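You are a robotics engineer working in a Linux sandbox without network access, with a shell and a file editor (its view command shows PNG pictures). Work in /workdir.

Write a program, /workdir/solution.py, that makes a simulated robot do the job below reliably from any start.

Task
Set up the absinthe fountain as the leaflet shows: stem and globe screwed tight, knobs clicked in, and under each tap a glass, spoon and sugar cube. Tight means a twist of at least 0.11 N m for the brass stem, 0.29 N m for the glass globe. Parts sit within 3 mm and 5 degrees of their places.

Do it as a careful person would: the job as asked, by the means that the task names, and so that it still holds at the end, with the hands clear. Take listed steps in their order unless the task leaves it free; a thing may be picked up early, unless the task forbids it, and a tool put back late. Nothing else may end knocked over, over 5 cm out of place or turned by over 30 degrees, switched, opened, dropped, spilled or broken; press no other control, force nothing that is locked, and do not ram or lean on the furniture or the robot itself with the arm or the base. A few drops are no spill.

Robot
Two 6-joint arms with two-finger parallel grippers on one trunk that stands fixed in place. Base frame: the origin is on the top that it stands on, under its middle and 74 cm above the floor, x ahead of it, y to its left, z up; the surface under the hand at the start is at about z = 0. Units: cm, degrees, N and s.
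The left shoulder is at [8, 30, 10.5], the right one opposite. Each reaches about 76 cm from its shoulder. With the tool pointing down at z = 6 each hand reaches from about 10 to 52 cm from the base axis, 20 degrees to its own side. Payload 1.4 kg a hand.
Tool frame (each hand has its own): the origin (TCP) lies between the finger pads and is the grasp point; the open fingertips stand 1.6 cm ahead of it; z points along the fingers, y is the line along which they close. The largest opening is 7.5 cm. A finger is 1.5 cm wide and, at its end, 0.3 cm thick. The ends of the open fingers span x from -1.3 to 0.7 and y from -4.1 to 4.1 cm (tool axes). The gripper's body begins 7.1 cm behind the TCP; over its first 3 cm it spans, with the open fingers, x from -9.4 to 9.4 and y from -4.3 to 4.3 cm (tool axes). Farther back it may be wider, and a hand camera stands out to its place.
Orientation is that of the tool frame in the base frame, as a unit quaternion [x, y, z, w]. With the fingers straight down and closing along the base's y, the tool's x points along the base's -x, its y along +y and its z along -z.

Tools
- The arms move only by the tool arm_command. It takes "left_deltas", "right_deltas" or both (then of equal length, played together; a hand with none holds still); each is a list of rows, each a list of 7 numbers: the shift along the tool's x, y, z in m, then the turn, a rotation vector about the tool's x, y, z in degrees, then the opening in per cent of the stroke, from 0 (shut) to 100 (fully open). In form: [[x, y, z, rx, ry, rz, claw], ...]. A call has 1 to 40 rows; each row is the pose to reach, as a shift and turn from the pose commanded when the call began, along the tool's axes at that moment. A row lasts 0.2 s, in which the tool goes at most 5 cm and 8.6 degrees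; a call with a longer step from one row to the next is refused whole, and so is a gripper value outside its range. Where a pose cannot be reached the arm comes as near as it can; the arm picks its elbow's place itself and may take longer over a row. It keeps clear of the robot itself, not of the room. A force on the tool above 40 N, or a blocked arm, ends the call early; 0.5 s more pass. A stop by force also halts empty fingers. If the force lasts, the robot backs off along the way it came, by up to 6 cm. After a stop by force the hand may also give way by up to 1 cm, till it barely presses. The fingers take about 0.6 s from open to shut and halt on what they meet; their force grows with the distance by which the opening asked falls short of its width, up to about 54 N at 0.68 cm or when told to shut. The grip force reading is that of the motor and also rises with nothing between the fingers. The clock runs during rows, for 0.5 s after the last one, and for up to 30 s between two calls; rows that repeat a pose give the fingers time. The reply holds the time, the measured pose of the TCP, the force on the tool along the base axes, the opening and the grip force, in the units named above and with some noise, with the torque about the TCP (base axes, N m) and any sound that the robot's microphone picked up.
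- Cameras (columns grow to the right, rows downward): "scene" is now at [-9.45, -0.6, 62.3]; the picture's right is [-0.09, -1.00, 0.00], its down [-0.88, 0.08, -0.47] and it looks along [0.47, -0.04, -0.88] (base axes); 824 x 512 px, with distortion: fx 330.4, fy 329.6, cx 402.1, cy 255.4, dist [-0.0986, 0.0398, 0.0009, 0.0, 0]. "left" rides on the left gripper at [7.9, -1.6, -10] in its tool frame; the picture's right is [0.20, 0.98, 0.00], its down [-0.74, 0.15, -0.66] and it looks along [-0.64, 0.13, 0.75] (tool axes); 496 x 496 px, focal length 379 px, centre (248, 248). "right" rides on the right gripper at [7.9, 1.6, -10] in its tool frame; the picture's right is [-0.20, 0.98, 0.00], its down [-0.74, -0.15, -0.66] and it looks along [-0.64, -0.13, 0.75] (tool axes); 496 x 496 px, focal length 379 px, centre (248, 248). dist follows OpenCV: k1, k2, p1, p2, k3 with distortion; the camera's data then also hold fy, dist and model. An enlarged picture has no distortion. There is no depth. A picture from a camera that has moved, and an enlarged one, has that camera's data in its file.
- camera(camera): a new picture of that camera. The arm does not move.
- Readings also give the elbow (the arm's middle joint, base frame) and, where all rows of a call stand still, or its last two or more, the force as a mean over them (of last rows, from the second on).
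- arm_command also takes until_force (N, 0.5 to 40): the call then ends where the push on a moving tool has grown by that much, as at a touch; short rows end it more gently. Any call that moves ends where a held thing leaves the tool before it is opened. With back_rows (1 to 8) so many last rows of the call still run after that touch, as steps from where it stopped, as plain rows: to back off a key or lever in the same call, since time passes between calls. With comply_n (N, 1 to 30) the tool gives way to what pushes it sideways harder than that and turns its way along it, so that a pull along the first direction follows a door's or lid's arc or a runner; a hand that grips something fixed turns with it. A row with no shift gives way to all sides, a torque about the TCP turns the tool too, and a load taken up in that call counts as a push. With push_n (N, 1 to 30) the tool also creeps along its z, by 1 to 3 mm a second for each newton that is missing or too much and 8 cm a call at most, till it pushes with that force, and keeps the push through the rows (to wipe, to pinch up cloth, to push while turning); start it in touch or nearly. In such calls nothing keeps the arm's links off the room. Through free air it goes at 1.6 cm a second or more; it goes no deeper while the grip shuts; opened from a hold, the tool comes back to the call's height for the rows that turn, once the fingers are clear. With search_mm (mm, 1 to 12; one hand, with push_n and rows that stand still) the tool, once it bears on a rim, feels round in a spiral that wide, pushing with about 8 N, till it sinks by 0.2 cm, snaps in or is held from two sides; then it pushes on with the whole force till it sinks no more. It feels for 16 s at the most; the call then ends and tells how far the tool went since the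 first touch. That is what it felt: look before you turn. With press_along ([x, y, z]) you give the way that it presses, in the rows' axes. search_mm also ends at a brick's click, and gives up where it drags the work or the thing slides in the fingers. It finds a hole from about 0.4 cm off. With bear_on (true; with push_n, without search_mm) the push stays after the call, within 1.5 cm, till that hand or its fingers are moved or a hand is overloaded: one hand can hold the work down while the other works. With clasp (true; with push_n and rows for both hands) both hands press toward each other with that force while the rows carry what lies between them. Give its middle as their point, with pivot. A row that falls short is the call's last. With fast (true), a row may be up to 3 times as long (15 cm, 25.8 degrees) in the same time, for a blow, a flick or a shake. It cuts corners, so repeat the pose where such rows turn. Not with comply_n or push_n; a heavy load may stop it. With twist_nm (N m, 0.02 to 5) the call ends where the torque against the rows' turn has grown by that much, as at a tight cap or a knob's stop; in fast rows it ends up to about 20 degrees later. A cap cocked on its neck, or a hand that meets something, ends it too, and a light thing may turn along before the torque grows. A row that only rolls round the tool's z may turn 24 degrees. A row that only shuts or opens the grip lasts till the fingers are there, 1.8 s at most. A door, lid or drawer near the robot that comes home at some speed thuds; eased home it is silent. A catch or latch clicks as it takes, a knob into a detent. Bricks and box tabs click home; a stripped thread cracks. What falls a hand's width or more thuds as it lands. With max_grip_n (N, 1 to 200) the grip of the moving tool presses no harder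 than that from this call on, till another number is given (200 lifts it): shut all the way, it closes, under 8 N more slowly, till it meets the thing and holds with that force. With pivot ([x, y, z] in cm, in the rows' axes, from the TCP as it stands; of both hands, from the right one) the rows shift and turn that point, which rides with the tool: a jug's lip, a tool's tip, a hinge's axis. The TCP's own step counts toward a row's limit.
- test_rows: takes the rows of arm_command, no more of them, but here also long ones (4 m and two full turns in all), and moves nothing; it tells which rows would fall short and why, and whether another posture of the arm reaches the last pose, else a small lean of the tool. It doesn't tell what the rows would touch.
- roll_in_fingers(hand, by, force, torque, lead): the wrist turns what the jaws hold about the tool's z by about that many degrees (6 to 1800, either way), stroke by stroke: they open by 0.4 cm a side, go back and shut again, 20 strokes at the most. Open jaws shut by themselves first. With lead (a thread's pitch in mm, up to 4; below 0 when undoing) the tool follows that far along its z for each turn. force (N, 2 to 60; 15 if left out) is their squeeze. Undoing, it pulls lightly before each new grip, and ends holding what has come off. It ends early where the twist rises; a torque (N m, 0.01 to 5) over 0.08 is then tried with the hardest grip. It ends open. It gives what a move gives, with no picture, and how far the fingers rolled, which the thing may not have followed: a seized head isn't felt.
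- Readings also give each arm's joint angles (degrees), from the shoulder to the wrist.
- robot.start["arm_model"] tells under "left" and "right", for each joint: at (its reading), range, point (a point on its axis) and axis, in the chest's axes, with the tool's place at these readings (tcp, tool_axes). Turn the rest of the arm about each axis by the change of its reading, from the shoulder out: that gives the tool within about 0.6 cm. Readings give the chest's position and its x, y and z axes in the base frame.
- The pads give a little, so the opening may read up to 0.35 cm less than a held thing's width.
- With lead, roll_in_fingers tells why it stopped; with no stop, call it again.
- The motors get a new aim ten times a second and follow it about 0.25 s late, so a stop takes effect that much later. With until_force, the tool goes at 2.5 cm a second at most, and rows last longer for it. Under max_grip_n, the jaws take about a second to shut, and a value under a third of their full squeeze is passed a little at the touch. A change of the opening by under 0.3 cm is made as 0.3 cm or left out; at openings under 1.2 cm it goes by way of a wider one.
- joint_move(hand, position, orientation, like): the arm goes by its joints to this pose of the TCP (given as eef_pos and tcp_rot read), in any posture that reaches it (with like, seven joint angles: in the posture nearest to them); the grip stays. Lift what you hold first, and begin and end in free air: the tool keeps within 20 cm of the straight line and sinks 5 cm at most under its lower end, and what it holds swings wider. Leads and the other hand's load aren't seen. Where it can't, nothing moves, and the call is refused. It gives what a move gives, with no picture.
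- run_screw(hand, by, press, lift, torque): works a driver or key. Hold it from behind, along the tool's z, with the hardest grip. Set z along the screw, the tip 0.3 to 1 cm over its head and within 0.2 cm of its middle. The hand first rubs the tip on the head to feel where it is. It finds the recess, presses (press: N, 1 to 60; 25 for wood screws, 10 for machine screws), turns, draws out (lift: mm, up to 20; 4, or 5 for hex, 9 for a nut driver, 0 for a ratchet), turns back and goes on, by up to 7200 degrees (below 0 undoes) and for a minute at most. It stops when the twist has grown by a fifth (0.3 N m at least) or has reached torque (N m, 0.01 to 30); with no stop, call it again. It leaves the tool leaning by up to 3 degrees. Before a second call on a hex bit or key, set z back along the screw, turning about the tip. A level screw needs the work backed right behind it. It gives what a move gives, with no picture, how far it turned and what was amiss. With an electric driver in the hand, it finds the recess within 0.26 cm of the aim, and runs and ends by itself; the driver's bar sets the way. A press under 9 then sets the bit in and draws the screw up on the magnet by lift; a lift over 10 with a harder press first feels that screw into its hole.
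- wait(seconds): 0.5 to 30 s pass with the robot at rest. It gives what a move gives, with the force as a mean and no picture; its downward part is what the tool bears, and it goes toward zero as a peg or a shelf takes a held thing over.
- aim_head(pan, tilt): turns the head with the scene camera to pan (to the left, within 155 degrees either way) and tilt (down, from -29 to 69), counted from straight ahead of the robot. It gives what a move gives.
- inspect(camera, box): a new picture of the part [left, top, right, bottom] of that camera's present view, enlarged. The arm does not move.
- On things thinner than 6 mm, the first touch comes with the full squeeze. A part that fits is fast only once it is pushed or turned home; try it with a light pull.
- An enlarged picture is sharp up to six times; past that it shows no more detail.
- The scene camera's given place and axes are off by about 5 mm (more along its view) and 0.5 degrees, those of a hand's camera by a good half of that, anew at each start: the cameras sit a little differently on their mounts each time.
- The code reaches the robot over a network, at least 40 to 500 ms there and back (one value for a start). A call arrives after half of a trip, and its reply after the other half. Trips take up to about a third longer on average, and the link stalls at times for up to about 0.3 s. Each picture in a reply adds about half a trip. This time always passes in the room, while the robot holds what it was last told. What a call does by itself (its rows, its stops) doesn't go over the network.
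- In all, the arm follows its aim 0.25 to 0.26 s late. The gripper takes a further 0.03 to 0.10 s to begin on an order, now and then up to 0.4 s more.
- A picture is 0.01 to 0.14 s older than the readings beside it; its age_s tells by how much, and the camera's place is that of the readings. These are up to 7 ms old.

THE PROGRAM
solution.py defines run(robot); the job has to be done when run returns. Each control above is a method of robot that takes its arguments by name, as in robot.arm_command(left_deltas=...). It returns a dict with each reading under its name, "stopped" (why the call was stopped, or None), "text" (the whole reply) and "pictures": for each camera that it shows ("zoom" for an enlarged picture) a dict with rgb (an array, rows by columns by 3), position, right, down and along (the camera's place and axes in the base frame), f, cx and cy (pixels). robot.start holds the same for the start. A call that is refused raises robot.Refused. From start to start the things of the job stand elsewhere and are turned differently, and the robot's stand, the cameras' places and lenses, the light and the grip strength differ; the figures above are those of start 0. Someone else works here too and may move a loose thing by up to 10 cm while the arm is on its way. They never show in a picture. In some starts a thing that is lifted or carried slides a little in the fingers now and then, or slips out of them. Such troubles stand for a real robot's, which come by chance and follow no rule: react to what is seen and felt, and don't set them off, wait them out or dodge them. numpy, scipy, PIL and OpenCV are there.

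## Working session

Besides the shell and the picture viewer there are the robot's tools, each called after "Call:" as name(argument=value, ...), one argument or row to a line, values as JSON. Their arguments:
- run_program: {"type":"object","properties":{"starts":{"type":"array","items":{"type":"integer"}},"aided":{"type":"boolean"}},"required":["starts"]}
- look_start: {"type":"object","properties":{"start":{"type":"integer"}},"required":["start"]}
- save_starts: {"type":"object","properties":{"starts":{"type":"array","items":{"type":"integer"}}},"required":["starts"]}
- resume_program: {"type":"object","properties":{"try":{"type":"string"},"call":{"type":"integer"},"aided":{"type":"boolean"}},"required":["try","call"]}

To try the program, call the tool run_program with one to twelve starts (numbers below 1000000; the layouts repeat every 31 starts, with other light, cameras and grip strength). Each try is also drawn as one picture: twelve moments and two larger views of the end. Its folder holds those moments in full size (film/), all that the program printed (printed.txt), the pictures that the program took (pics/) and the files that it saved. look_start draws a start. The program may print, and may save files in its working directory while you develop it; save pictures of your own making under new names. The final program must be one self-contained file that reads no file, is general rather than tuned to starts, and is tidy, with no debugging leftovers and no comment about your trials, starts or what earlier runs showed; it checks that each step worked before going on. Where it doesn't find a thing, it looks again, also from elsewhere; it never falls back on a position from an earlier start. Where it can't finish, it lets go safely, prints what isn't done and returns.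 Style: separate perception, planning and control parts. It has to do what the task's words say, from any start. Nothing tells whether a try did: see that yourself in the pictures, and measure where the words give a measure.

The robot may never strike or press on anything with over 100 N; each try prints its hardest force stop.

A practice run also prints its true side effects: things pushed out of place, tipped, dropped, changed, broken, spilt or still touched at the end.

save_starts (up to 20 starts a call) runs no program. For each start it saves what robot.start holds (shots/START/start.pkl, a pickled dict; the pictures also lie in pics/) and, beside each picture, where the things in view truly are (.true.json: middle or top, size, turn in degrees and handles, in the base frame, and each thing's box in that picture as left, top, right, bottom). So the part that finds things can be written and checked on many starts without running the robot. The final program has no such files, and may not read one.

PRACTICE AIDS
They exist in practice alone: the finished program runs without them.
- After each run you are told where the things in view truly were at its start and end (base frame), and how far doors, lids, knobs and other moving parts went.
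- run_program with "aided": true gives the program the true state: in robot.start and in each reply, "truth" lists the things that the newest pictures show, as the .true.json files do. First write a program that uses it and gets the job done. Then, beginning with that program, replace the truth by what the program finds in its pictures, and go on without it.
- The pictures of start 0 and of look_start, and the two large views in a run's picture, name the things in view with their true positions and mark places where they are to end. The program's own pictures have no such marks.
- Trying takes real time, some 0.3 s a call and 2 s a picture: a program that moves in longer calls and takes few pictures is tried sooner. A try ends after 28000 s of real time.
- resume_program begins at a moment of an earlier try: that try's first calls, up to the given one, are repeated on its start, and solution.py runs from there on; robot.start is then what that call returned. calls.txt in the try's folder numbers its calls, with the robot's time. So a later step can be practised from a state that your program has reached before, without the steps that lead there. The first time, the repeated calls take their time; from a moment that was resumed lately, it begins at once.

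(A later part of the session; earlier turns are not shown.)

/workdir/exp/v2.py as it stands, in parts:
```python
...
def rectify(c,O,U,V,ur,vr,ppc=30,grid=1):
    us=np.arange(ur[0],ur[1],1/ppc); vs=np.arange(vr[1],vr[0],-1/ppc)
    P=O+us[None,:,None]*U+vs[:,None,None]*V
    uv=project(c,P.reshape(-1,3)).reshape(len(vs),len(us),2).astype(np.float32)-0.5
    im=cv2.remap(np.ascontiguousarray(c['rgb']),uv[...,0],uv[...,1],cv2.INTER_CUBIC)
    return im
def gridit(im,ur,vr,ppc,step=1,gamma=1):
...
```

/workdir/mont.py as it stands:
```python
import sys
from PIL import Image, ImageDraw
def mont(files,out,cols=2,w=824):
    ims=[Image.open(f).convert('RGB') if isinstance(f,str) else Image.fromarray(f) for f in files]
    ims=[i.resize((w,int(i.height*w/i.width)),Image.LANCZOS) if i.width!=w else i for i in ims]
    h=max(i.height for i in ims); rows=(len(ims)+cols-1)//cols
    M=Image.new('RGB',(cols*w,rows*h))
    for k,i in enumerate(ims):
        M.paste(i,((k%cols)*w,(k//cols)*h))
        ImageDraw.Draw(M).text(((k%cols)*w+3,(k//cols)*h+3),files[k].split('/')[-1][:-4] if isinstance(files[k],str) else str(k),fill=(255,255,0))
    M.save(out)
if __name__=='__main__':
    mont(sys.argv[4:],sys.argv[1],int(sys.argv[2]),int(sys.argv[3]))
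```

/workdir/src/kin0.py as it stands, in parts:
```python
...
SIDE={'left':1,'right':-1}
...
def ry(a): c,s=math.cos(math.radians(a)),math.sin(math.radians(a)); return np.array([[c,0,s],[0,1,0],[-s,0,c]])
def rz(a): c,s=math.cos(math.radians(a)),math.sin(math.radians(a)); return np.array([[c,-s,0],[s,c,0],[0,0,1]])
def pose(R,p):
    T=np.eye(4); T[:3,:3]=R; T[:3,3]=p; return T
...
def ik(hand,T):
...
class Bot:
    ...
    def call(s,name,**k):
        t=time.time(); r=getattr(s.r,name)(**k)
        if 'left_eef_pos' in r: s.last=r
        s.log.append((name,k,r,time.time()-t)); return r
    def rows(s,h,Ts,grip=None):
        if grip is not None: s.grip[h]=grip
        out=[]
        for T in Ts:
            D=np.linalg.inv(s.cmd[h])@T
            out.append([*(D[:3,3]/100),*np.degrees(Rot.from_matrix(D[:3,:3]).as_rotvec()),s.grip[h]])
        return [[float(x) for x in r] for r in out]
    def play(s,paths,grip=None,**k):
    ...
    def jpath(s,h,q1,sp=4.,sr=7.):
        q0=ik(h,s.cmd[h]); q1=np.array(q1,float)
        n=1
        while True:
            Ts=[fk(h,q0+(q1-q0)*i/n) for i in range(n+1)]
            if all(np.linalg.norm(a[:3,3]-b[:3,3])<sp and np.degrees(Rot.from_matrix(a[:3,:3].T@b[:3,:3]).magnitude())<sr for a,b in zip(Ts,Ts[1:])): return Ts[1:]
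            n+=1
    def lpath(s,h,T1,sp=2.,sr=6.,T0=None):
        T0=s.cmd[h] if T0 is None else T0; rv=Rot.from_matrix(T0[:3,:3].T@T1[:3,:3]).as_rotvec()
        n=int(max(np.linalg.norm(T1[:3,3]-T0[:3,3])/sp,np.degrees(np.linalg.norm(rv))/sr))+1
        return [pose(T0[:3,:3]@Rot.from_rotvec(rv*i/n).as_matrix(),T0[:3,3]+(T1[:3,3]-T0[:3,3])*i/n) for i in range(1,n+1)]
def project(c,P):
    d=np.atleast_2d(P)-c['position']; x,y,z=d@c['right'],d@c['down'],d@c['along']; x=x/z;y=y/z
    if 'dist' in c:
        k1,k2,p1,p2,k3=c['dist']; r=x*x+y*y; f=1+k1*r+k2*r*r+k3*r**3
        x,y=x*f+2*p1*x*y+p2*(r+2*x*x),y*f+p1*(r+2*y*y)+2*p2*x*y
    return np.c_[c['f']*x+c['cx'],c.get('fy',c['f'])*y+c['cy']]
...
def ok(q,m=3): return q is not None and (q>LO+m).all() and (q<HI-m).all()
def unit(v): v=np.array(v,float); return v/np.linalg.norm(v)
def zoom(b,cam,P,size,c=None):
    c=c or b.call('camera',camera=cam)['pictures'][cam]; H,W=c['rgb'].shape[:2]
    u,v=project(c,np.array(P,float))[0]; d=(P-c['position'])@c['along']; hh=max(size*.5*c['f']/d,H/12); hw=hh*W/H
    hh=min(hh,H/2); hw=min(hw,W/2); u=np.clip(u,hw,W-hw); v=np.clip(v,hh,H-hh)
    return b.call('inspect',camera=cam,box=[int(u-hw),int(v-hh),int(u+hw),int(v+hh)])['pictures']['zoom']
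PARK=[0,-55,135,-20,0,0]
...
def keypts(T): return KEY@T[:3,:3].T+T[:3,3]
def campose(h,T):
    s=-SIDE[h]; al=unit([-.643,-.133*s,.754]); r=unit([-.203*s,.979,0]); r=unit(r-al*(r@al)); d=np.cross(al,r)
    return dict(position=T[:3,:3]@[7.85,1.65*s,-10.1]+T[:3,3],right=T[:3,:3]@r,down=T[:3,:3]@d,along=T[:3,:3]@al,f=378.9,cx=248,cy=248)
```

Call:
run_program(
  starts=[3,10,1],
  aided=true,
)

```text
start 3: the program ran to its end; ended at 199 s after 181 calls; force stops 0; side effects: none; picture: runs/006_start3/film.png
truly, at the start (base frame, cm): marble base middle [32.7, -6.1, 2.6], turned -89.0 degrees; brass crossarm middle [34.8, -46.6, 1.5], turned 7.0 degrees; brass lid middle [36.7, 31.8, 1.9], turned 31.0 degrees; absinthe glass middle [25.1, 15.1, 5.0], turned 17.0 degrees; slotted spoon middle [42.9, -18.2, 1.7], turned 5.0 degrees; sugar cube middle [44.8, -0.2, 1.2], turned -83.0 degrees; absinthe glass middle [25.8, 34.2, 5.0], turned 7.0 degrees; slotted spoon middle [48.7, -17.7, 1.7], turned 5.0 degrees; sugar cube middle [45.8, -4.5, 1.2], turned -73.0 degrees; brass stem middle [22.6, -20.9, 1.5], turned 87.0 degrees; green tap knob middle [15.5, -10.3, 0.9], turned -121.0 degrees; green tap knob middle [26.3, -35.9, 0.9], turned -55.0 degrees; glass globe middle [45.7, 15.4, 5.6], turned 15.0 degrees; small wooden block middle [40.5, -31.5, 1.0], turned 0.0 degrees; spoon rest middle [45.7, -16.6, 0.8], turned -85.0 degrees; pick block middle [33.5, 51.0, 1.3], turned 0.0 degrees
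truly, at the end (base frame, cm): marble base middle [32.7, -6.1, 2.6], turned -89.0 degrees; brass crossarm middle [34.8, -46.6, 1.5], turned 7.0 degrees; brass lid middle [36.7, 31.8, 1.9], turned 31.0 degrees; absinthe glass middle [25.1, 15.1, 5.0], turned 17.0 degrees; slotted spoon middle [42.9, -18.2, 1.7], turned 5.0 degrees; sugar cube middle [44.8, -0.2, 1.2], turned -83.0 degrees; absinthe glass middle [25.8, 34.2, 5.0], turned 7.0 degrees; slotted spoon middle [48.7, -17.7, 1.7], turned 5.0 degrees; sugar cube middle [45.8, -4.5, 1.2], turned -73.0 degrees; brass stem middle [22.6, -20.9, 1.5], turned 87.0 degrees; green tap knob middle [15.5, -10.3, 0.9], turned -121.0 degrees; green tap knob middle [26.3, -35.9, 0.9], turned -55.0 degrees; glass globe middle [45.7, 15.4, 5.6], turned 15.0 degrees; small wooden block middle [40.5, -31.5, 1.0], turned 0.0 degrees
0.94 times; it has an f, cx and cy of its own
left 22
right 22

start 10: the program ran to its end; ended at 238 s after 181 calls; force stops 0; side effects: none; picture: runs/006_start10/film.png
truly, at the start (base frame, cm): marble base middle [32.1, 2.1, 2.6], turned -85.0 degrees; brass crossarm middle [47.0, -32.7, 1.5], turned 170.0 degrees; brass lid middle [43.5, 20.7, 1.9], turned 91.0 degrees; absinthe glass middle [24.0, 23.9, 5.0], turned 120.0 degrees; slotted spoon middle [43.3, -10.0, 1.7], turned -1.0 degrees; sugar cube middle [47.6, 10.6, 1.2], turned -93.0 degrees; absinthe glass middle [10.1, 7.9, 5.0], turned -110.0 degrees; slotted spoon middle [49.1, -10.1, 1.7], turned -1.0 degrees; sugar cube middle [47.7, 6.2, 1.2], turned -83.0 degrees; brass stem middle [15.1, -12.8, 1.5], turned -98.0 degrees; green tap knob middle [29.6, -29.3, 0.9], turned 84.0 degrees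; green tap knob middle [25.3, -17.6, 0.9], turned 167.0 degrees; glass globe middle [25.1, 36.0, 5.6], turned 16.0 degrees; small wooden block middle [40.5, -21.5, 1.0], turned 0.0 degrees; spoon rest middle [46.2, -8.7, 0.8], turned -91.0 degrees; sugar dish middle [47.6, 8.4, 0.4], turned -88.0 degrees
truly, at the end (base frame, cm): marble base middle [32.1, 2.1, 2.6], turned -85.0 degrees; brass crossarm middle [47.0, -32.7, 1.5], turned 170.0 degrees; brass lid middle [43.5, 20.7, 1.9], turned 91.0 degrees; absinthe glass middle [24.0, 23.9, 5.0], turned 120.0 degrees; slotted spoon middle [43.3, -10.0, 1.7], turned -1.0 degrees; sugar cube middle [47.6, 10.6, 1.2], turned -93.0 degrees; absinthe glass middle [10.1, 7.9, 5.0], turned -110.0 degrees; slotted spoon middle [49.1, -10.1, 1.7], turned -1.0 degrees; sugar cube middle [47.7, 6.2, 1.2], turned -83.0 degrees; brass stem middle [15.1, -12.8, 1.5], turned -98.0 degrees; green tap knob middle [29.6, -29.3, 0.9], turned 84.0 degrees; green tap knob middle [25.3, -17.6, 0.9], turned 167.0 degrees; glass globe middle [25.1, 36.0, 5.6], turned 16.0 degrees
0.95 times; it has an f, cx and cy of its own
left 22
right 22

start 1: the program ran to its end; ended at 207 s after 181 calls; force stops 0; side effects: none; picture: runs/006_start1/film.png
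truly, at the start (base frame, cm): marble base middle [24.0, -1.8, 2.6], turned 86.0 degrees; brass crossarm middle [16.8, -46.3, 1.5], turned 73.0 degrees; brass lid middle [39.5, 26.2, 1.9], turned -124.0 degrees; absinthe glass middle [51.4, 30.7, 5.0], turned -65.0 degrees; slotted spoon middle [40.8, -18.9, 1.7], turned -15.0 degrees; sugar cube middle [37.0, 0.3, 1.2], turned -67.0 degrees; absinthe glass middle [13.7, 19.5, 5.0], turned -170.0 degrees; slotted spoon middle [46.4, -20.4, 1.7], turned -15.0 degrees; sugar cube middle [39.0, -3.6, 1.2], turned -57.0 degrees; brass stem middle [38.4, -41.0, 1.5], turned -150.0 degrees; green tap knob middle [12.4, -9.3, 0.9], turned -140.0 degrees; green tap knob middle [27.9, -34.6, 0.9], turned -75.0 degrees; glass globe middle [46.0, 13.5, 5.6], turned 14.0 degrees; small wooden block middle [40.5, -31.5, 1.0], turned 0.0 degrees; spoon rest middle [43.9, -18.4, 0.8], turned -105.0 degrees; pick block middle [33.5, 51.0, 1.3], turned 0.0 degrees
truly, at the end (base frame, cm): marble base middle [24.0, -1.8, 2.6], turned 86.0 degrees; brass crossarm middle [16.8, -46.3, 1.5], turned 73.0 degrees; brass lid middle [39.5, 26.2, 1.9], turned -124.0 degrees; absinthe glass middle [51.4, 30.7, 5.0], turned -65.0 degrees; slotted spoon middle [40.8, -18.9, 1.7], turned -15.0 degrees; sugar cube middle [37.0, 0.3, 1.2], turned -67.0 degrees; absinthe glass middle [13.7, 19.5, 5.0], turned -170.0 degrees; slotted spoon middle [46.4, -20.4, 1.7], turned -15.0 degrees; sugar cube middle [39.0, -3.6, 1.2], turned -57.0 degrees; brass stem middle [38.4, -41.0, 1.5], turned -150.0 degrees; green tap knob middle [12.4, -9.3, 0.9], turned -140.0 degrees; green tap knob middle [27.9, -34.6, 0.9], turned -75.0 degrees; glass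 globe middle [46.0, 13.5, 5.6], turned 14.0 degrees; cocktail pick middle [33.5, 51.0, 6.9], turned 90.0 degrees; cocktail pick middle [29.5, 51.0, 6.9], turned 90.0 degrees; cocktail pick middle [37.5, 51.0, 6.9], turned 90.0 degrees
0.93 times; it has an f, cx and cy of its own
left 22
right 22
```

```bash
cd /workdir; ls runs; df -h . | tail -1
```

```text
001_start0
003_start2
004_start2
005_start2
006_start1
006_start10
006_start3
/dev/vda        252G  1.8G   80G   3% /
```

```bash
cd /workdir; cat > exp/v3.py <<'EOF'
from v2 import *
truth,scene,heads,out=pickle.load(open('runs/006_start3/out.pkl','rb'))
names=[t for t in truth if t['name'].split()[-1] in ('stem','crossarm','lid','globe','glass','spoon','knob','rest','dish')]
Z=np.array([0,0,1.]); rows=[]
def get(n,k=0): return [(t,c) for t,c in zip(names,scene[3:]) if t['name'].endswith(n)][k]
def pad(im,w): return np.pad(im,((0,0),(0,w-im.shape[1]),(0,0)))
t,c=get('stem'); O=np.array(t['centre']); U=rz(t['yaw'])[:,0]; V=unit(np.cross(O-c['position'],U))
rows.append(gridit(rectify(c,O,U,V,(-9,9),(-2.2,2.2),80),(-9,9),(-2.2,2.2),80,.5,.7))
t,c=get('crossarm'); O=np.array(t['centre']); U=rz(t['yaw'])[:,0]; V=rz(t['yaw'])[:,1]
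rows.append(gridit(rectify(c,O+[0,0,1.5],U,V,(-11,11),(-2.5,2.5),65),(-11,11),(-2.5,2.5),65,1,.7))
t,c=get('spoon'); O=np.array(t['centre']); U=rz(t['yaw'])[:,1]; V=-rz(t['yaw'])[:,0]
a=gridit(rectify(c,O+[0,0,.1],U,V,(-7.5,7.5),(-2.5,2.5),70),(-7.5,7.5),(-2.5,2.5),70,.5,.7)
t,c=get('knob'); O=np.array(t['centre']); U=rz(t['yaw'])[:,0]; V=unit(np.cross(O-c['position'],U))
rows.append(np.hstack([a,gridit(rectify(c,O,U,V,(-2.5,2.5),(-2.5,2.5),70),(-2.5,2.5),(-2.5,2.5),70,.5,.7)]))
t=truth[0]; O=np.array(t['centre'])*[1,1,0]+[0,0,2.2]; U=rz(t['yaw'])[:,0]; V=rz(t['yaw'])[:,1]
rows.append(gridit(rectify(scene[1],O,U,V,(-15,15),(-7,7),46),(-15,15),(-7,7),46,1,1))
Image=__import__('PIL.Image').Image
Image.fromarray(np.vstack([pad(r,1440) for r in rows])).save('pics/a.png')
EOF
cd exp; cd ..; python3 exp/v3.py
```

```text
(no output)
```

View /workdir/pics/a.png

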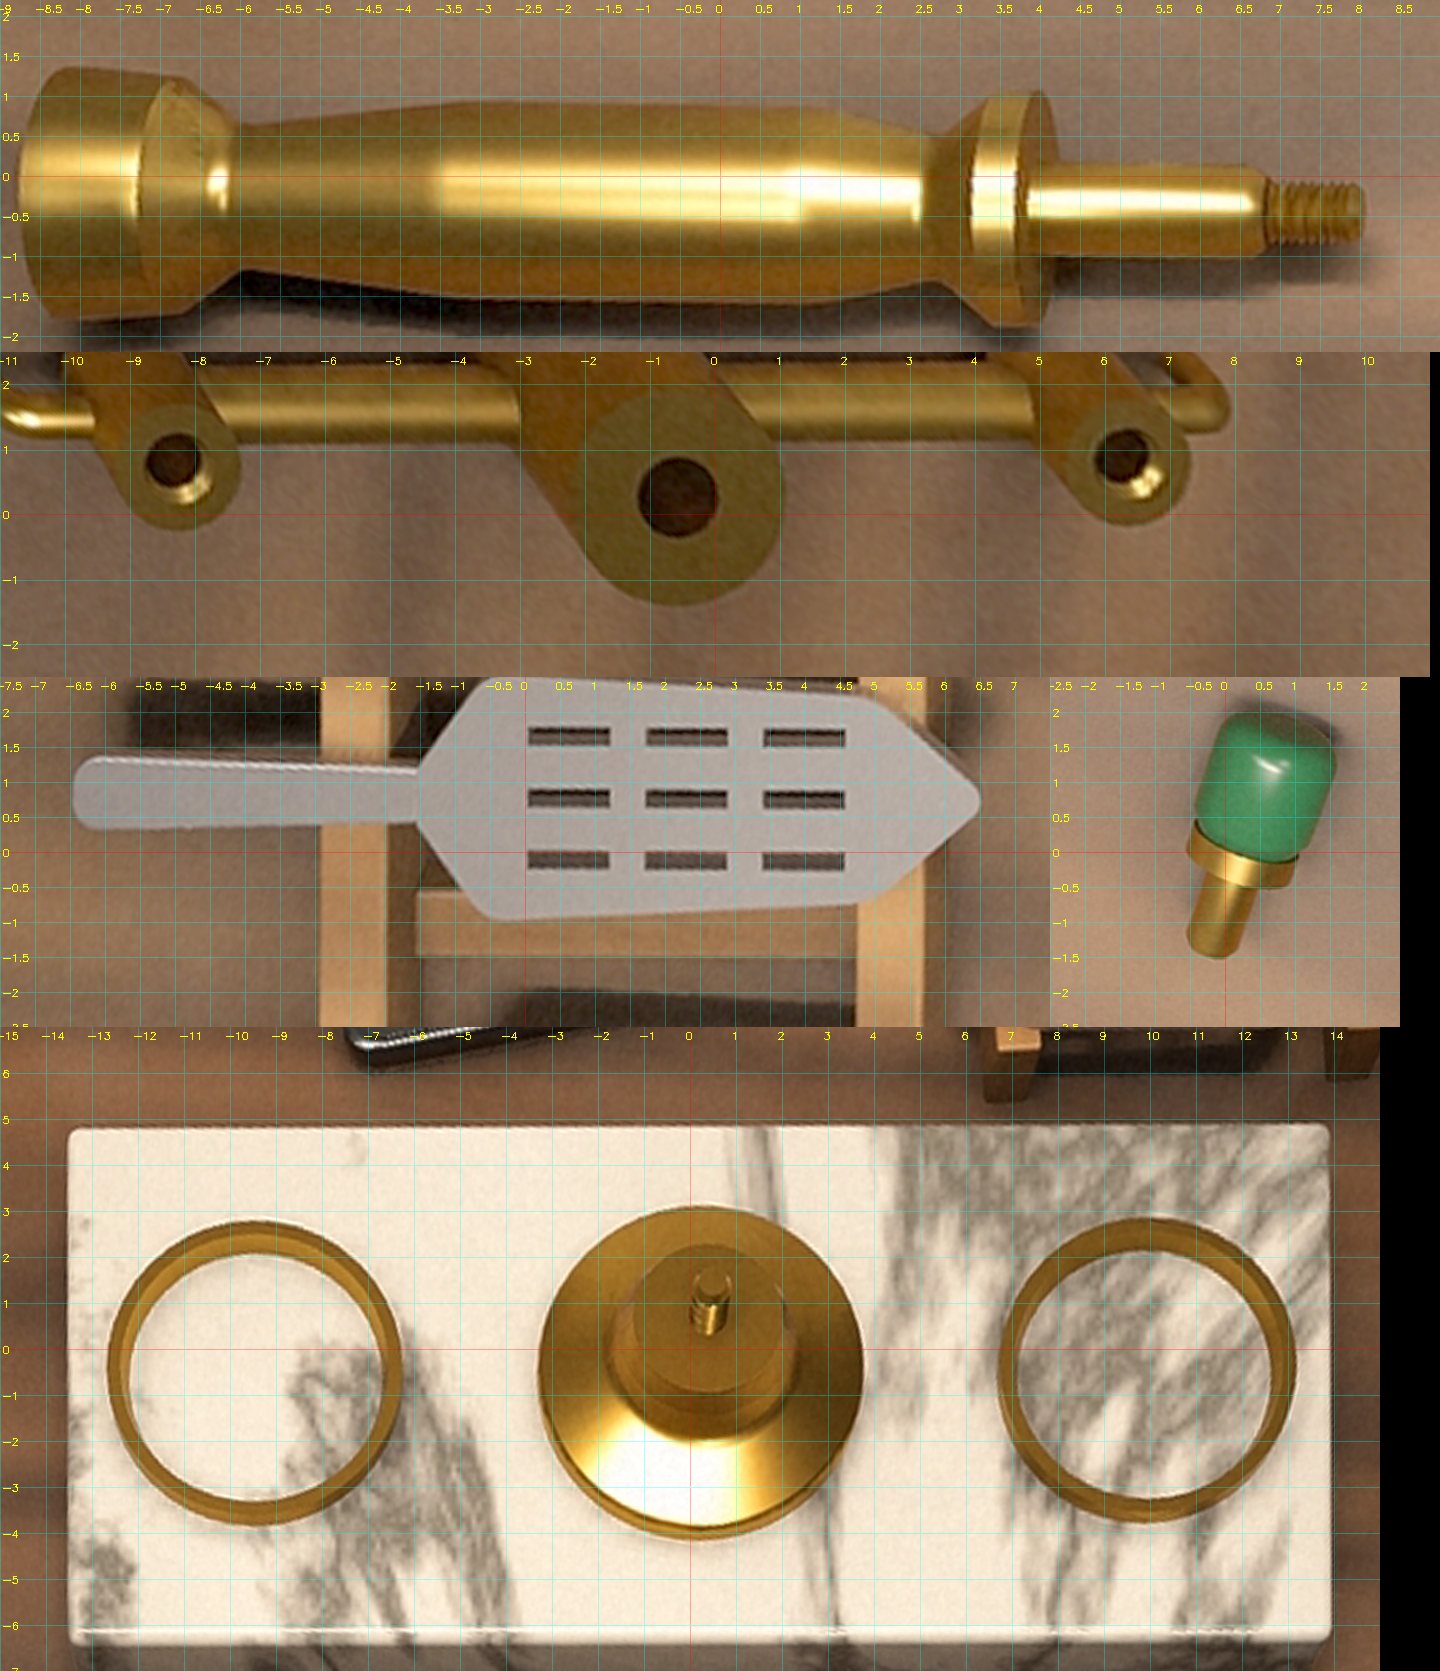

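```bash
cd /workdir; cat > exp/e4.py <<'EOF'
def run(robot):
    b=Bot(robot); out=[]
    b.play({h:b.jpath(h,[0,-10,80,40,0,0]) for h in SIDE})
    b.play({h:b.jpath(h,PARK) for h in SIDE})
    r=b.call('camera',camera='scene'); c=r['pictures']['scene']; truth=r['truth']
    # leaflet close-ups
    rng=np.random.default_rng(1)
    tall=[np.array(t['centre'][:2]) for t in truth if t['foot_top_z'][1]>4]+[np.array([33.5,51]),np.array([41,51]),np.array([26,51])]
    for h,name,k,size in (('right','marble base',0,8),('right','brass crossarm',0,14),('right','green tap knob',1,5),('left','brass lid',0,7),('left','glass globe',0,13),('left','absinthe glass',0,12),('right','spoon rest',0,12)):
        t=[t for t in truth if t['name']==name][k]; B=np.array(t['centre'])
        b.play({h:b.jpath(h,[0,-10,80,40,0,0])})
        best=None
        for i in range(30000):
            a=rng.uniform(-180,180); d=rng.uniform(18,34)
            if 'crossarm' in name: a=t['yaw']+90*rng.choice([-1,1])+rng.uniform(-10,10)
            R=rz(a+180+rng.uniform(-15,15))@ry(rng.uniform(85,120))@rz(rng.normal()*10)
            p=B*[1,1,0]+rz(a)@[d,0,rng.uniform(6,12)]-R@[7.85,0,-10.1]
            T=pose(R,p); q=ik(h,T)
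            if not ok(q,6): continue
            cam=campose(h,T); u,v=project(cam,B)[0]
            if not(120<u<380 and 70<v<130): continue
            if np.hypot(*((T@[-4.4,0,-16.6,1])[:2]-[6,30*SIDE[h]]))<12: continue
            if best and cam['position'][2]>best[0]: continue
            T2=T.copy(); T2[2,3]+=12; q2=ik(h,T2)
            if not ok(q2): continue
            K=np.concatenate([keypts(x) for x in [T]])
            if K[:,2].min()<4.2 or K[:,0].max()>53 or np.hypot(K[:,0],K[:,1]).min()<9 or min(np.linalg.norm(K[K[:,2]<14,:2]-x,axis=1).min() for x in tall)<8: continue
            if np.hypot(K[:,0]-6,K[:,1]-30*SIDE[h]).min()<9: continue
            best=(cam['position'][2],T,q2,T2)
        if best is None: print('none',name); continue
        b.play({h:b.jpath(h,best[2])}); b.play({h:b.lpath(h,best[1])+[best[1]]*3})
        cc=b.call('camera',camera=h)['pictures'][h]
        out.append((t,cc,zoom(b,h,B,size*1.4,cc)))
        b.play({h:b.lpath(h,best[3])})
        b.play({h:b.jpath(h,[0,-10,80,40,0,0])}); b.play({h:b.jpath(h,PARK)})
    h='right'; T=pose(rz(20)@ry(125),[40,-14,16]); b.play({h:b.jpath(h,[0,-10,80,40,0,0])}); b.play({h:b.jpath(h,ik(h,T))})
    cc=b.call('camera',camera=h)['pictures'][h]
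    lf=[zoom(b,h,np.array([58,-18,5]),22,cc),zoom(b,'scene',np.array([59,-20,5]),10,c),zoom(b,'scene',np.array([59,4,5]),10,c),cc]
    pickle.dump((out,lf),open('out.pkl','wb'))
EOF
cat src/kin0.py exp/e4.py > solution.py
```

```text
(no output)
```

Call:
run_program(
  starts=[3],
  aided=true,
)

```text
start 3: the program crashed; ended at 67 s after 30 calls; force stops 0; side effects: none; picture: runs/007_start3/film.png
truly, at the start (base frame, cm): marble base middle [32.7, -6.1, 2.6], turned -89.0 degrees; brass crossarm middle [34.8, -46.6, 1.5], turned 7.0 degrees; brass lid middle [36.7, 31.8, 1.9], turned 31.0 degrees; absinthe glass middle [25.1, 15.1, 5.0], turned 17.0 degrees; slotted spoon middle [42.9, -18.2, 1.7], turned 5.0 degrees; sugar cube middle [44.8, -0.2, 1.2], turned -83.0 degrees; absinthe glass middle [25.8, 34.2, 5.0], turned 7.0 degrees; slotted spoon middle [48.7, -17.7, 1.7], turned 5.0 degrees; sugar cube middle [45.8, -4.5, 1.2], turned -73.0 degrees; brass stem middle [22.6, -20.9, 1.5], turned 87.0 degrees; green tap knob middle [15.5, -10.3, 0.9], turned -121.0 degrees; green tap knob middle [26.3, -35.9, 0.9], turned -55.0 degrees; glass globe middle [45.7, 15.4, 5.6], turned 15.0 degrees; small wooden block middle [40.5, -31.5, 1.0], turned 0.0 degrees; spoon rest middle [45.7, -16.6, 0.8], turned -85.0 degrees; pick block middle [33.5, 51.0, 1.3], turned 0.0 degrees
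truly, at the end (base frame, cm): marble base middle [32.7, -6.1, 2.6], turned -89.0 degrees; brass crossarm middle [34.8, -46.6, 1.5], turned 7.0 degrees; brass lid middle [36.7, 31.8, 1.9], turned 31.0 degrees; absinthe glass middle [25.1, 15.1, 5.0], turned 17.0 degrees; slotted spoon middle [42.9, -18.2, 1.7], turned 5.0 degrees; sugar cube middle [44.8, -0.2, 1.2], turned -83.0 degrees; absinthe glass middle [25.8, 34.2, 5.0], turned 7.0 degrees; slotted spoon middle [48.7, -17.7, 1.7], turned 5.0 degrees; sugar cube middle [45.8, -4.5, 1.2], turned -73.0 degrees; brass stem middle [22.6, -20.9, 1.5], turned 87.0 degrees; green tap knob middle [15.5, -10.3, 0.9], turned -121.0 degrees; green tap knob middle [26.3, -35.9, 0.9], turned -55.0 degrees; glass globe middle [45.7, 15.4, 5.6], turned 15.0 degrees; small wooden block middle [40.5, -31.5, 1.0], turned 0.0 degrees; spoon rest middle [45.7, -16.6, 0.8], turned -85.0 degrees; fountain leaflet middle [63.9, -7.4, 13.3], turned -92.0 degrees
none green tap knob
none brass lid
none absinthe glass
Traceback (most recent call last):
  File "solution.py", line 97, in run
    t=[t for t in truth if t['name']==name][k]; B=np.array(t['centre'])
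      ~~~~~~~~~~~~~~~~~~~~~~~~~~~~~~~~~~~~~^^^
IndexError: list index out of range
```

```bash
cd /workdir; cat > exp/v4.py <<'EOF'
from v2 import *
import glob
out,lf=pickle.load(open(sorted(glob.glob('runs/*'))[-1]+'/out.pkl','rb')); ims=[]
for t,cc,z in out:
    O=np.array(t['centre'])*[1,1,0]; V=np.array([0,0,1.]); U=unit(np.cross(O-z['position'],V)); print(t['name'],z['position']-O)
    s=max(t['size'])*.7 if 'base' not in t['name'] else 4.5
    s=max(s,3); vr=(t['centre'][2]-s,t['centre'][2]+s); ur=(-s,s)
    ims.append(gridit(rectify(z,O,U,V,ur,vr,270/s),ur,vr,270/s,1,.7))
mont(ims[:6],'pics/a.png',3,540)
mont([l['rgb'] for l in lf[:3]]+[out[-1][2]['rgb']],'pics/b.png',2,700)
EOF
python3 exp/v4.py
```

```text
Traceback (most recent call last):
  File "/workdir/exp/v4.py", line 3, in <module>
    out,lf=pickle.load(open(sorted(glob.glob('runs/*'))[-1]+'/out.pkl','rb')); ims=[]
                       ~~~~^^^^^^^^^^^^^^^^^^^^^^^^^^^^^^^^^^^^^^^^^^^^^^^^^
FileNotFoundError: [Errno 2] No such file or directory: 'runs/007_start3/out.pkl'
```

View /workdir/pics/a.png

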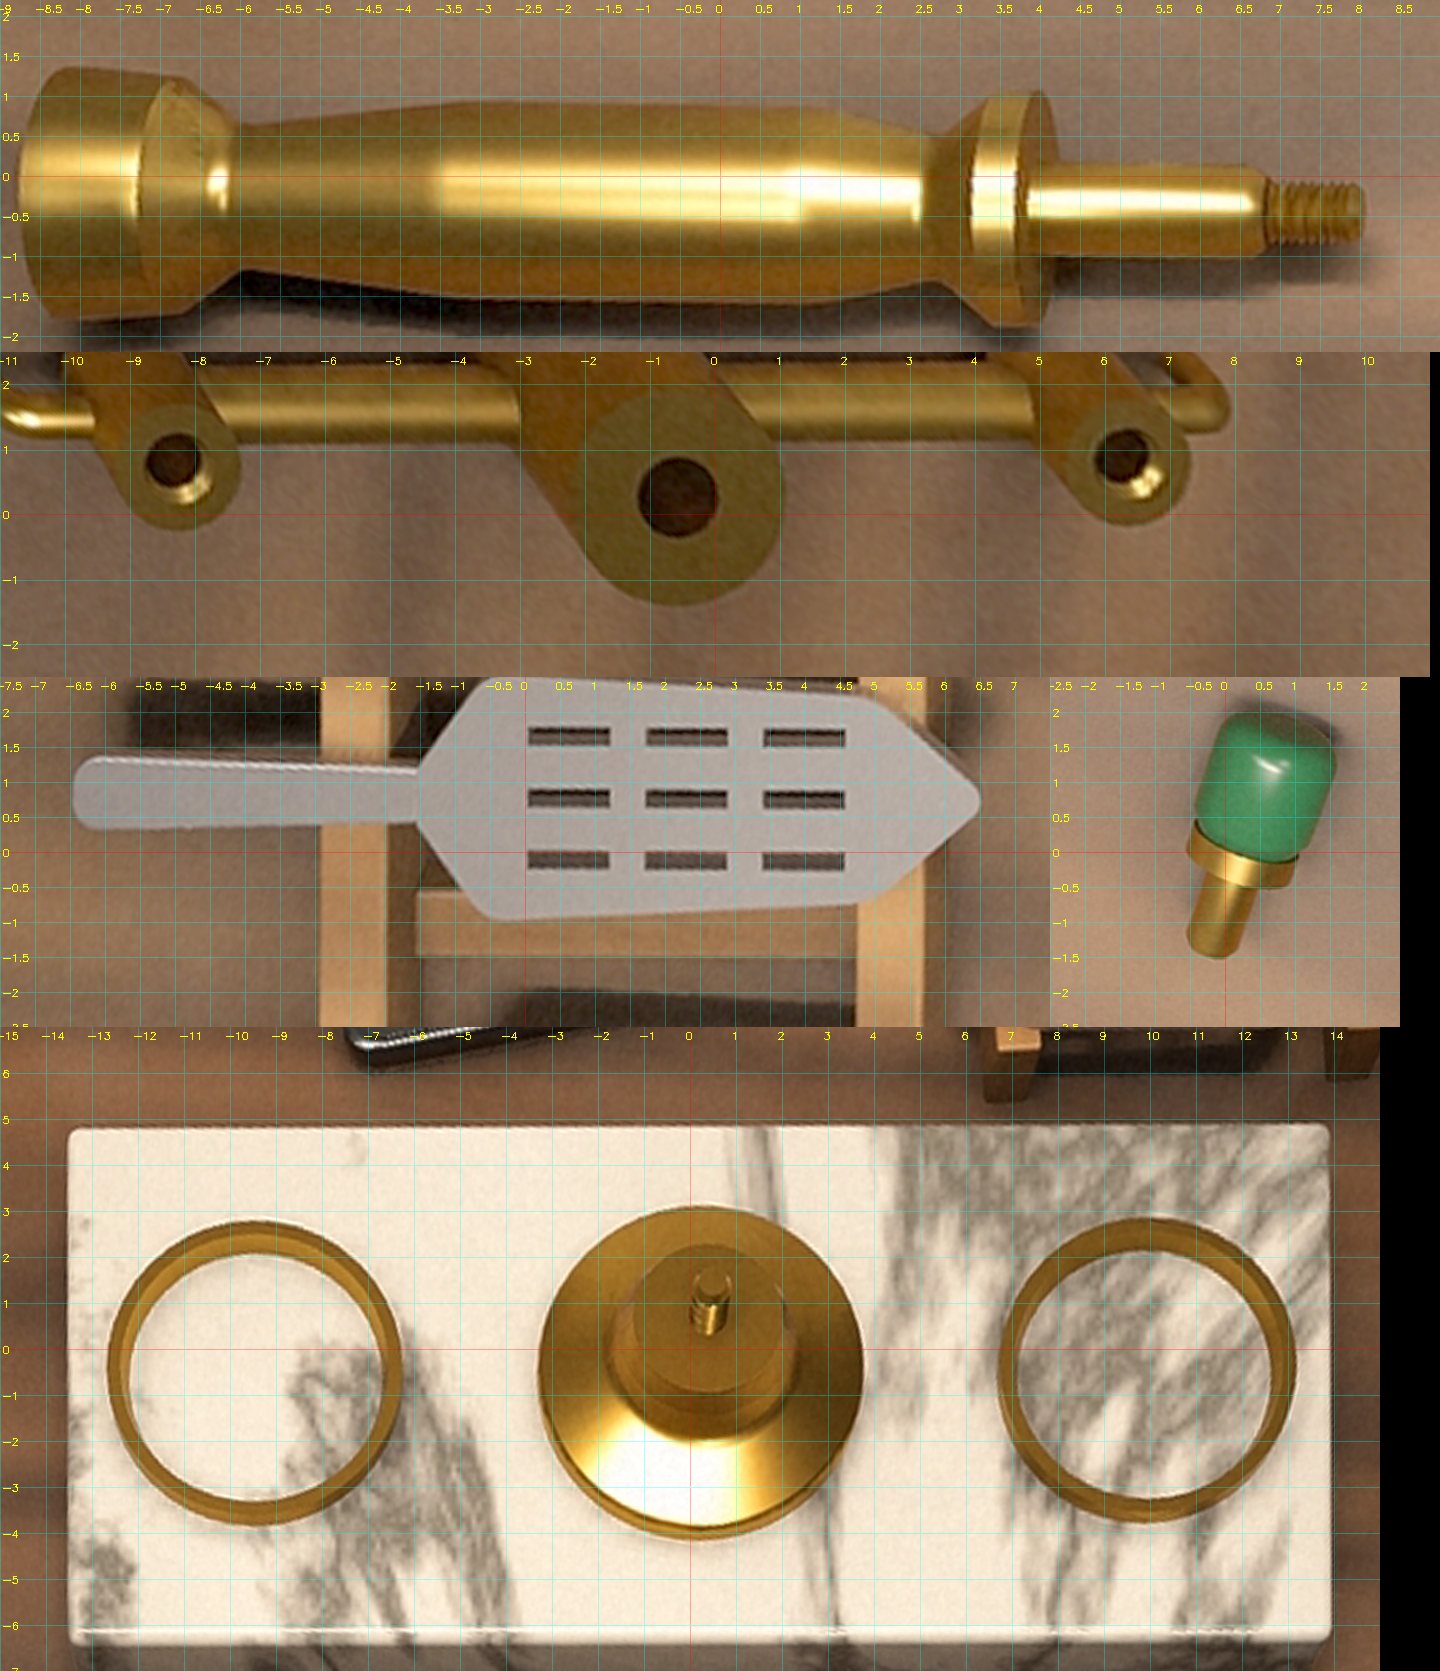

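View /workdir/pics/b.png

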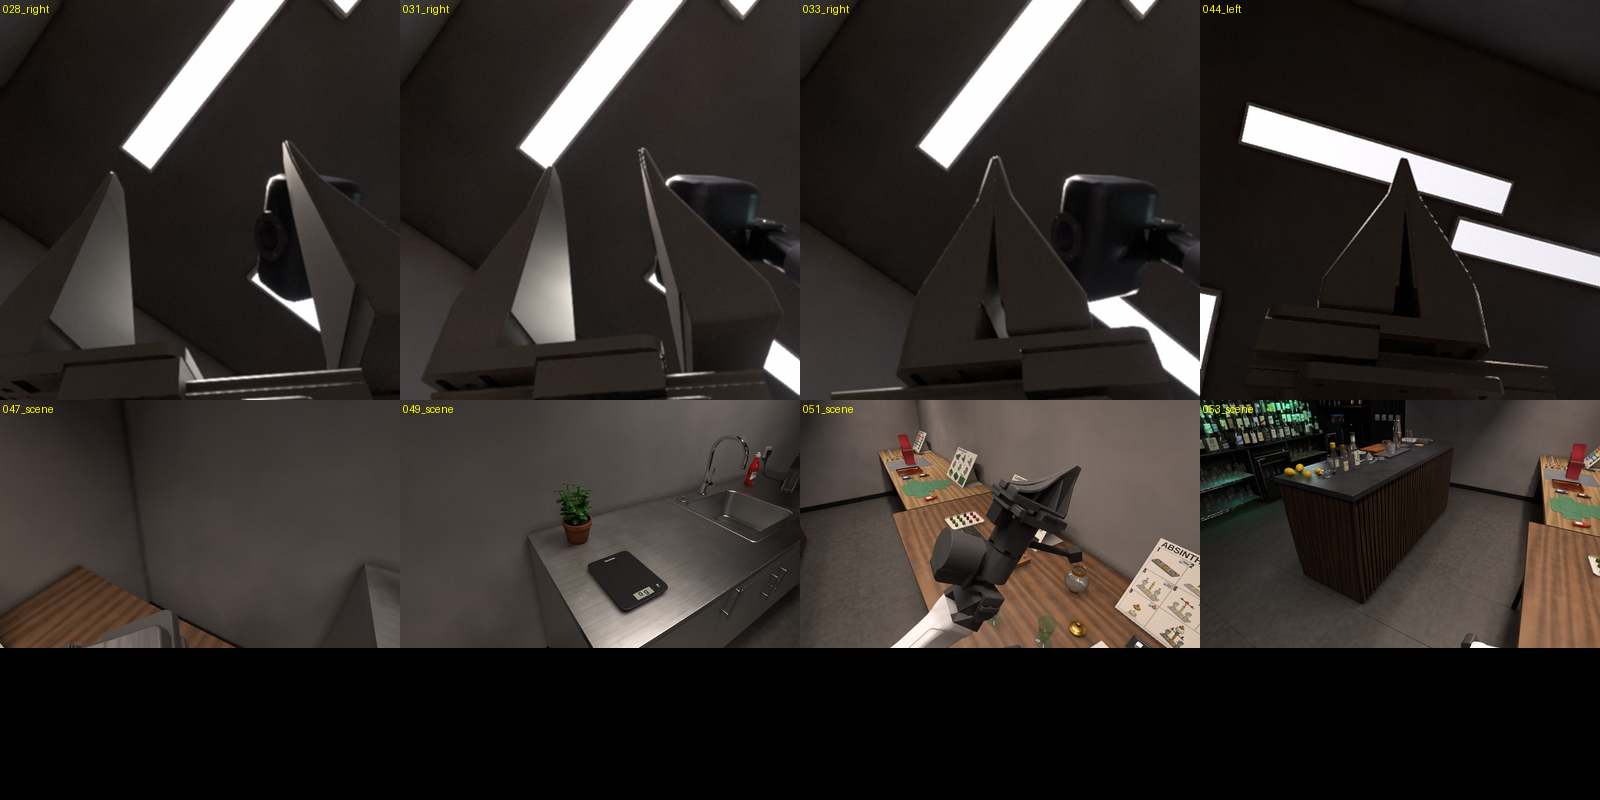

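```bash
cd /workdir; python3 - <<'EOF'
s=open('exp/e4.py').read()
s=s.replace("truth=r['truth']","truth=robot.start['truth']").replace("rng.uniform(18,34)","rng.uniform(18,70 if 'lid' in name or 'absinthe' in name else 36)")
s=s.replace("('left','brass lid',0,7)","('right','brass lid',0,7)").replace("('left','absinthe glass',0,12)","('right','absinthe glass',0,12)").replace("('right','green tap knob',1,5)","('right','green tap knob',0,5)")
s=s.replace("rng.uniform(6,12)","rng.uniform(6,18)").replace("range(30000)","range(50000)")
open('exp/e4.py','w').write(s)
EOF
cat src/kin0.py exp/e4.py > solution.py
```

```text
(no output)
```

Call:
run_program(
  starts=[3],
  aided=true,
)

```text
start 3: the program ran to its end; ended at 123 s after 58 calls; force stops 0; side effects: none; picture: runs/008_start3/film.png
truly, at the start (base frame, cm): marble base middle [32.7, -6.1, 2.6], turned -89.0 degrees; brass crossarm middle [34.8, -46.6, 1.5], turned 7.0 degrees; brass lid middle [36.7, 31.8, 1.9], turned 31.0 degrees; absinthe glass middle [25.1, 15.1, 5.0], turned 17.0 degrees; slotted spoon middle [42.9, -18.2, 1.7], turned 5.0 degrees; sugar cube middle [44.8, -0.2, 1.2], turned -83.0 degrees; absinthe glass middle [25.8, 34.2, 5.0], turned 7.0 degrees; slotted spoon middle [48.7, -17.7, 1.7], turned 5.0 degrees; sugar cube middle [45.8, -4.5, 1.2], turned -73.0 degrees; brass stem middle [22.6, -20.9, 1.5], turned 87.0 degrees; green tap knob middle [15.5, -10.3, 0.9], turned -121.0 degrees; green tap knob middle [26.3, -35.9, 0.9], turned -55.0 degrees; glass globe middle [45.7, 15.4, 5.6], turned 15.0 degrees; small wooden block middle [40.5, -31.5, 1.0], turned 0.0 degrees; spoon rest middle [45.7, -16.6, 0.8], turned -85.0 degrees; pick block middle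 [33.5, 51.0, 1.3], turned 0.0 degrees
truly, at the end (base frame, cm): marble base middle [32.7, -6.1, 2.6], turned -89.0 degrees; brass crossarm middle [34.8, -46.6, 1.5], turned 7.0 degrees; brass lid middle [36.7, 31.8, 1.9], turned 31.0 degrees; absinthe glass middle [25.1, 15.1, 5.0], turned 17.0 degrees; slotted spoon middle [42.9, -18.2, 1.7], turned 5.0 degrees; sugar cube middle [44.8, -0.2, 1.2], turned -83.0 degrees; absinthe glass middle [25.8, 34.2, 5.0], turned 7.0 degrees; slotted spoon middle [48.7, -17.7, 1.7], turned 5.0 degrees; sugar cube middle [45.8, -4.5, 1.2], turned -73.0 degrees; brass stem middle [22.6, -20.9, 1.5], turned 87.0 degrees; green tap knob middle [15.5, -10.3, 0.9], turned -121.0 degrees; green tap knob middle [26.3, -35.9, 0.9], turned -55.0 degrees; glass globe middle [45.7, 15.4, 5.6], turned 15.0 degrees; spoon rest middle [45.7, -16.6, 0.8], turned -85.0 degrees; sugar dish middle [45.3, -2.3, 0.4], turned -78.0 degrees; small wooden block middle [40.5, -31.5, 1.0], turned 0.0 degrees
none green tap knob
```

```bash
cd /workdir; python3 exp/v4.py
```

```text
marble base [ -9.54 -26.76   5.7 ]
brass crossarm [-1.81 25.2   6.18]
brass lid [ -6.13 -63.17   6.01]
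glass globe [-9.72 20.35  6.53]
absinthe glass [-11.19 -21.25   6.44]
spoon rest [-18.61 -25.68   6.18]
```

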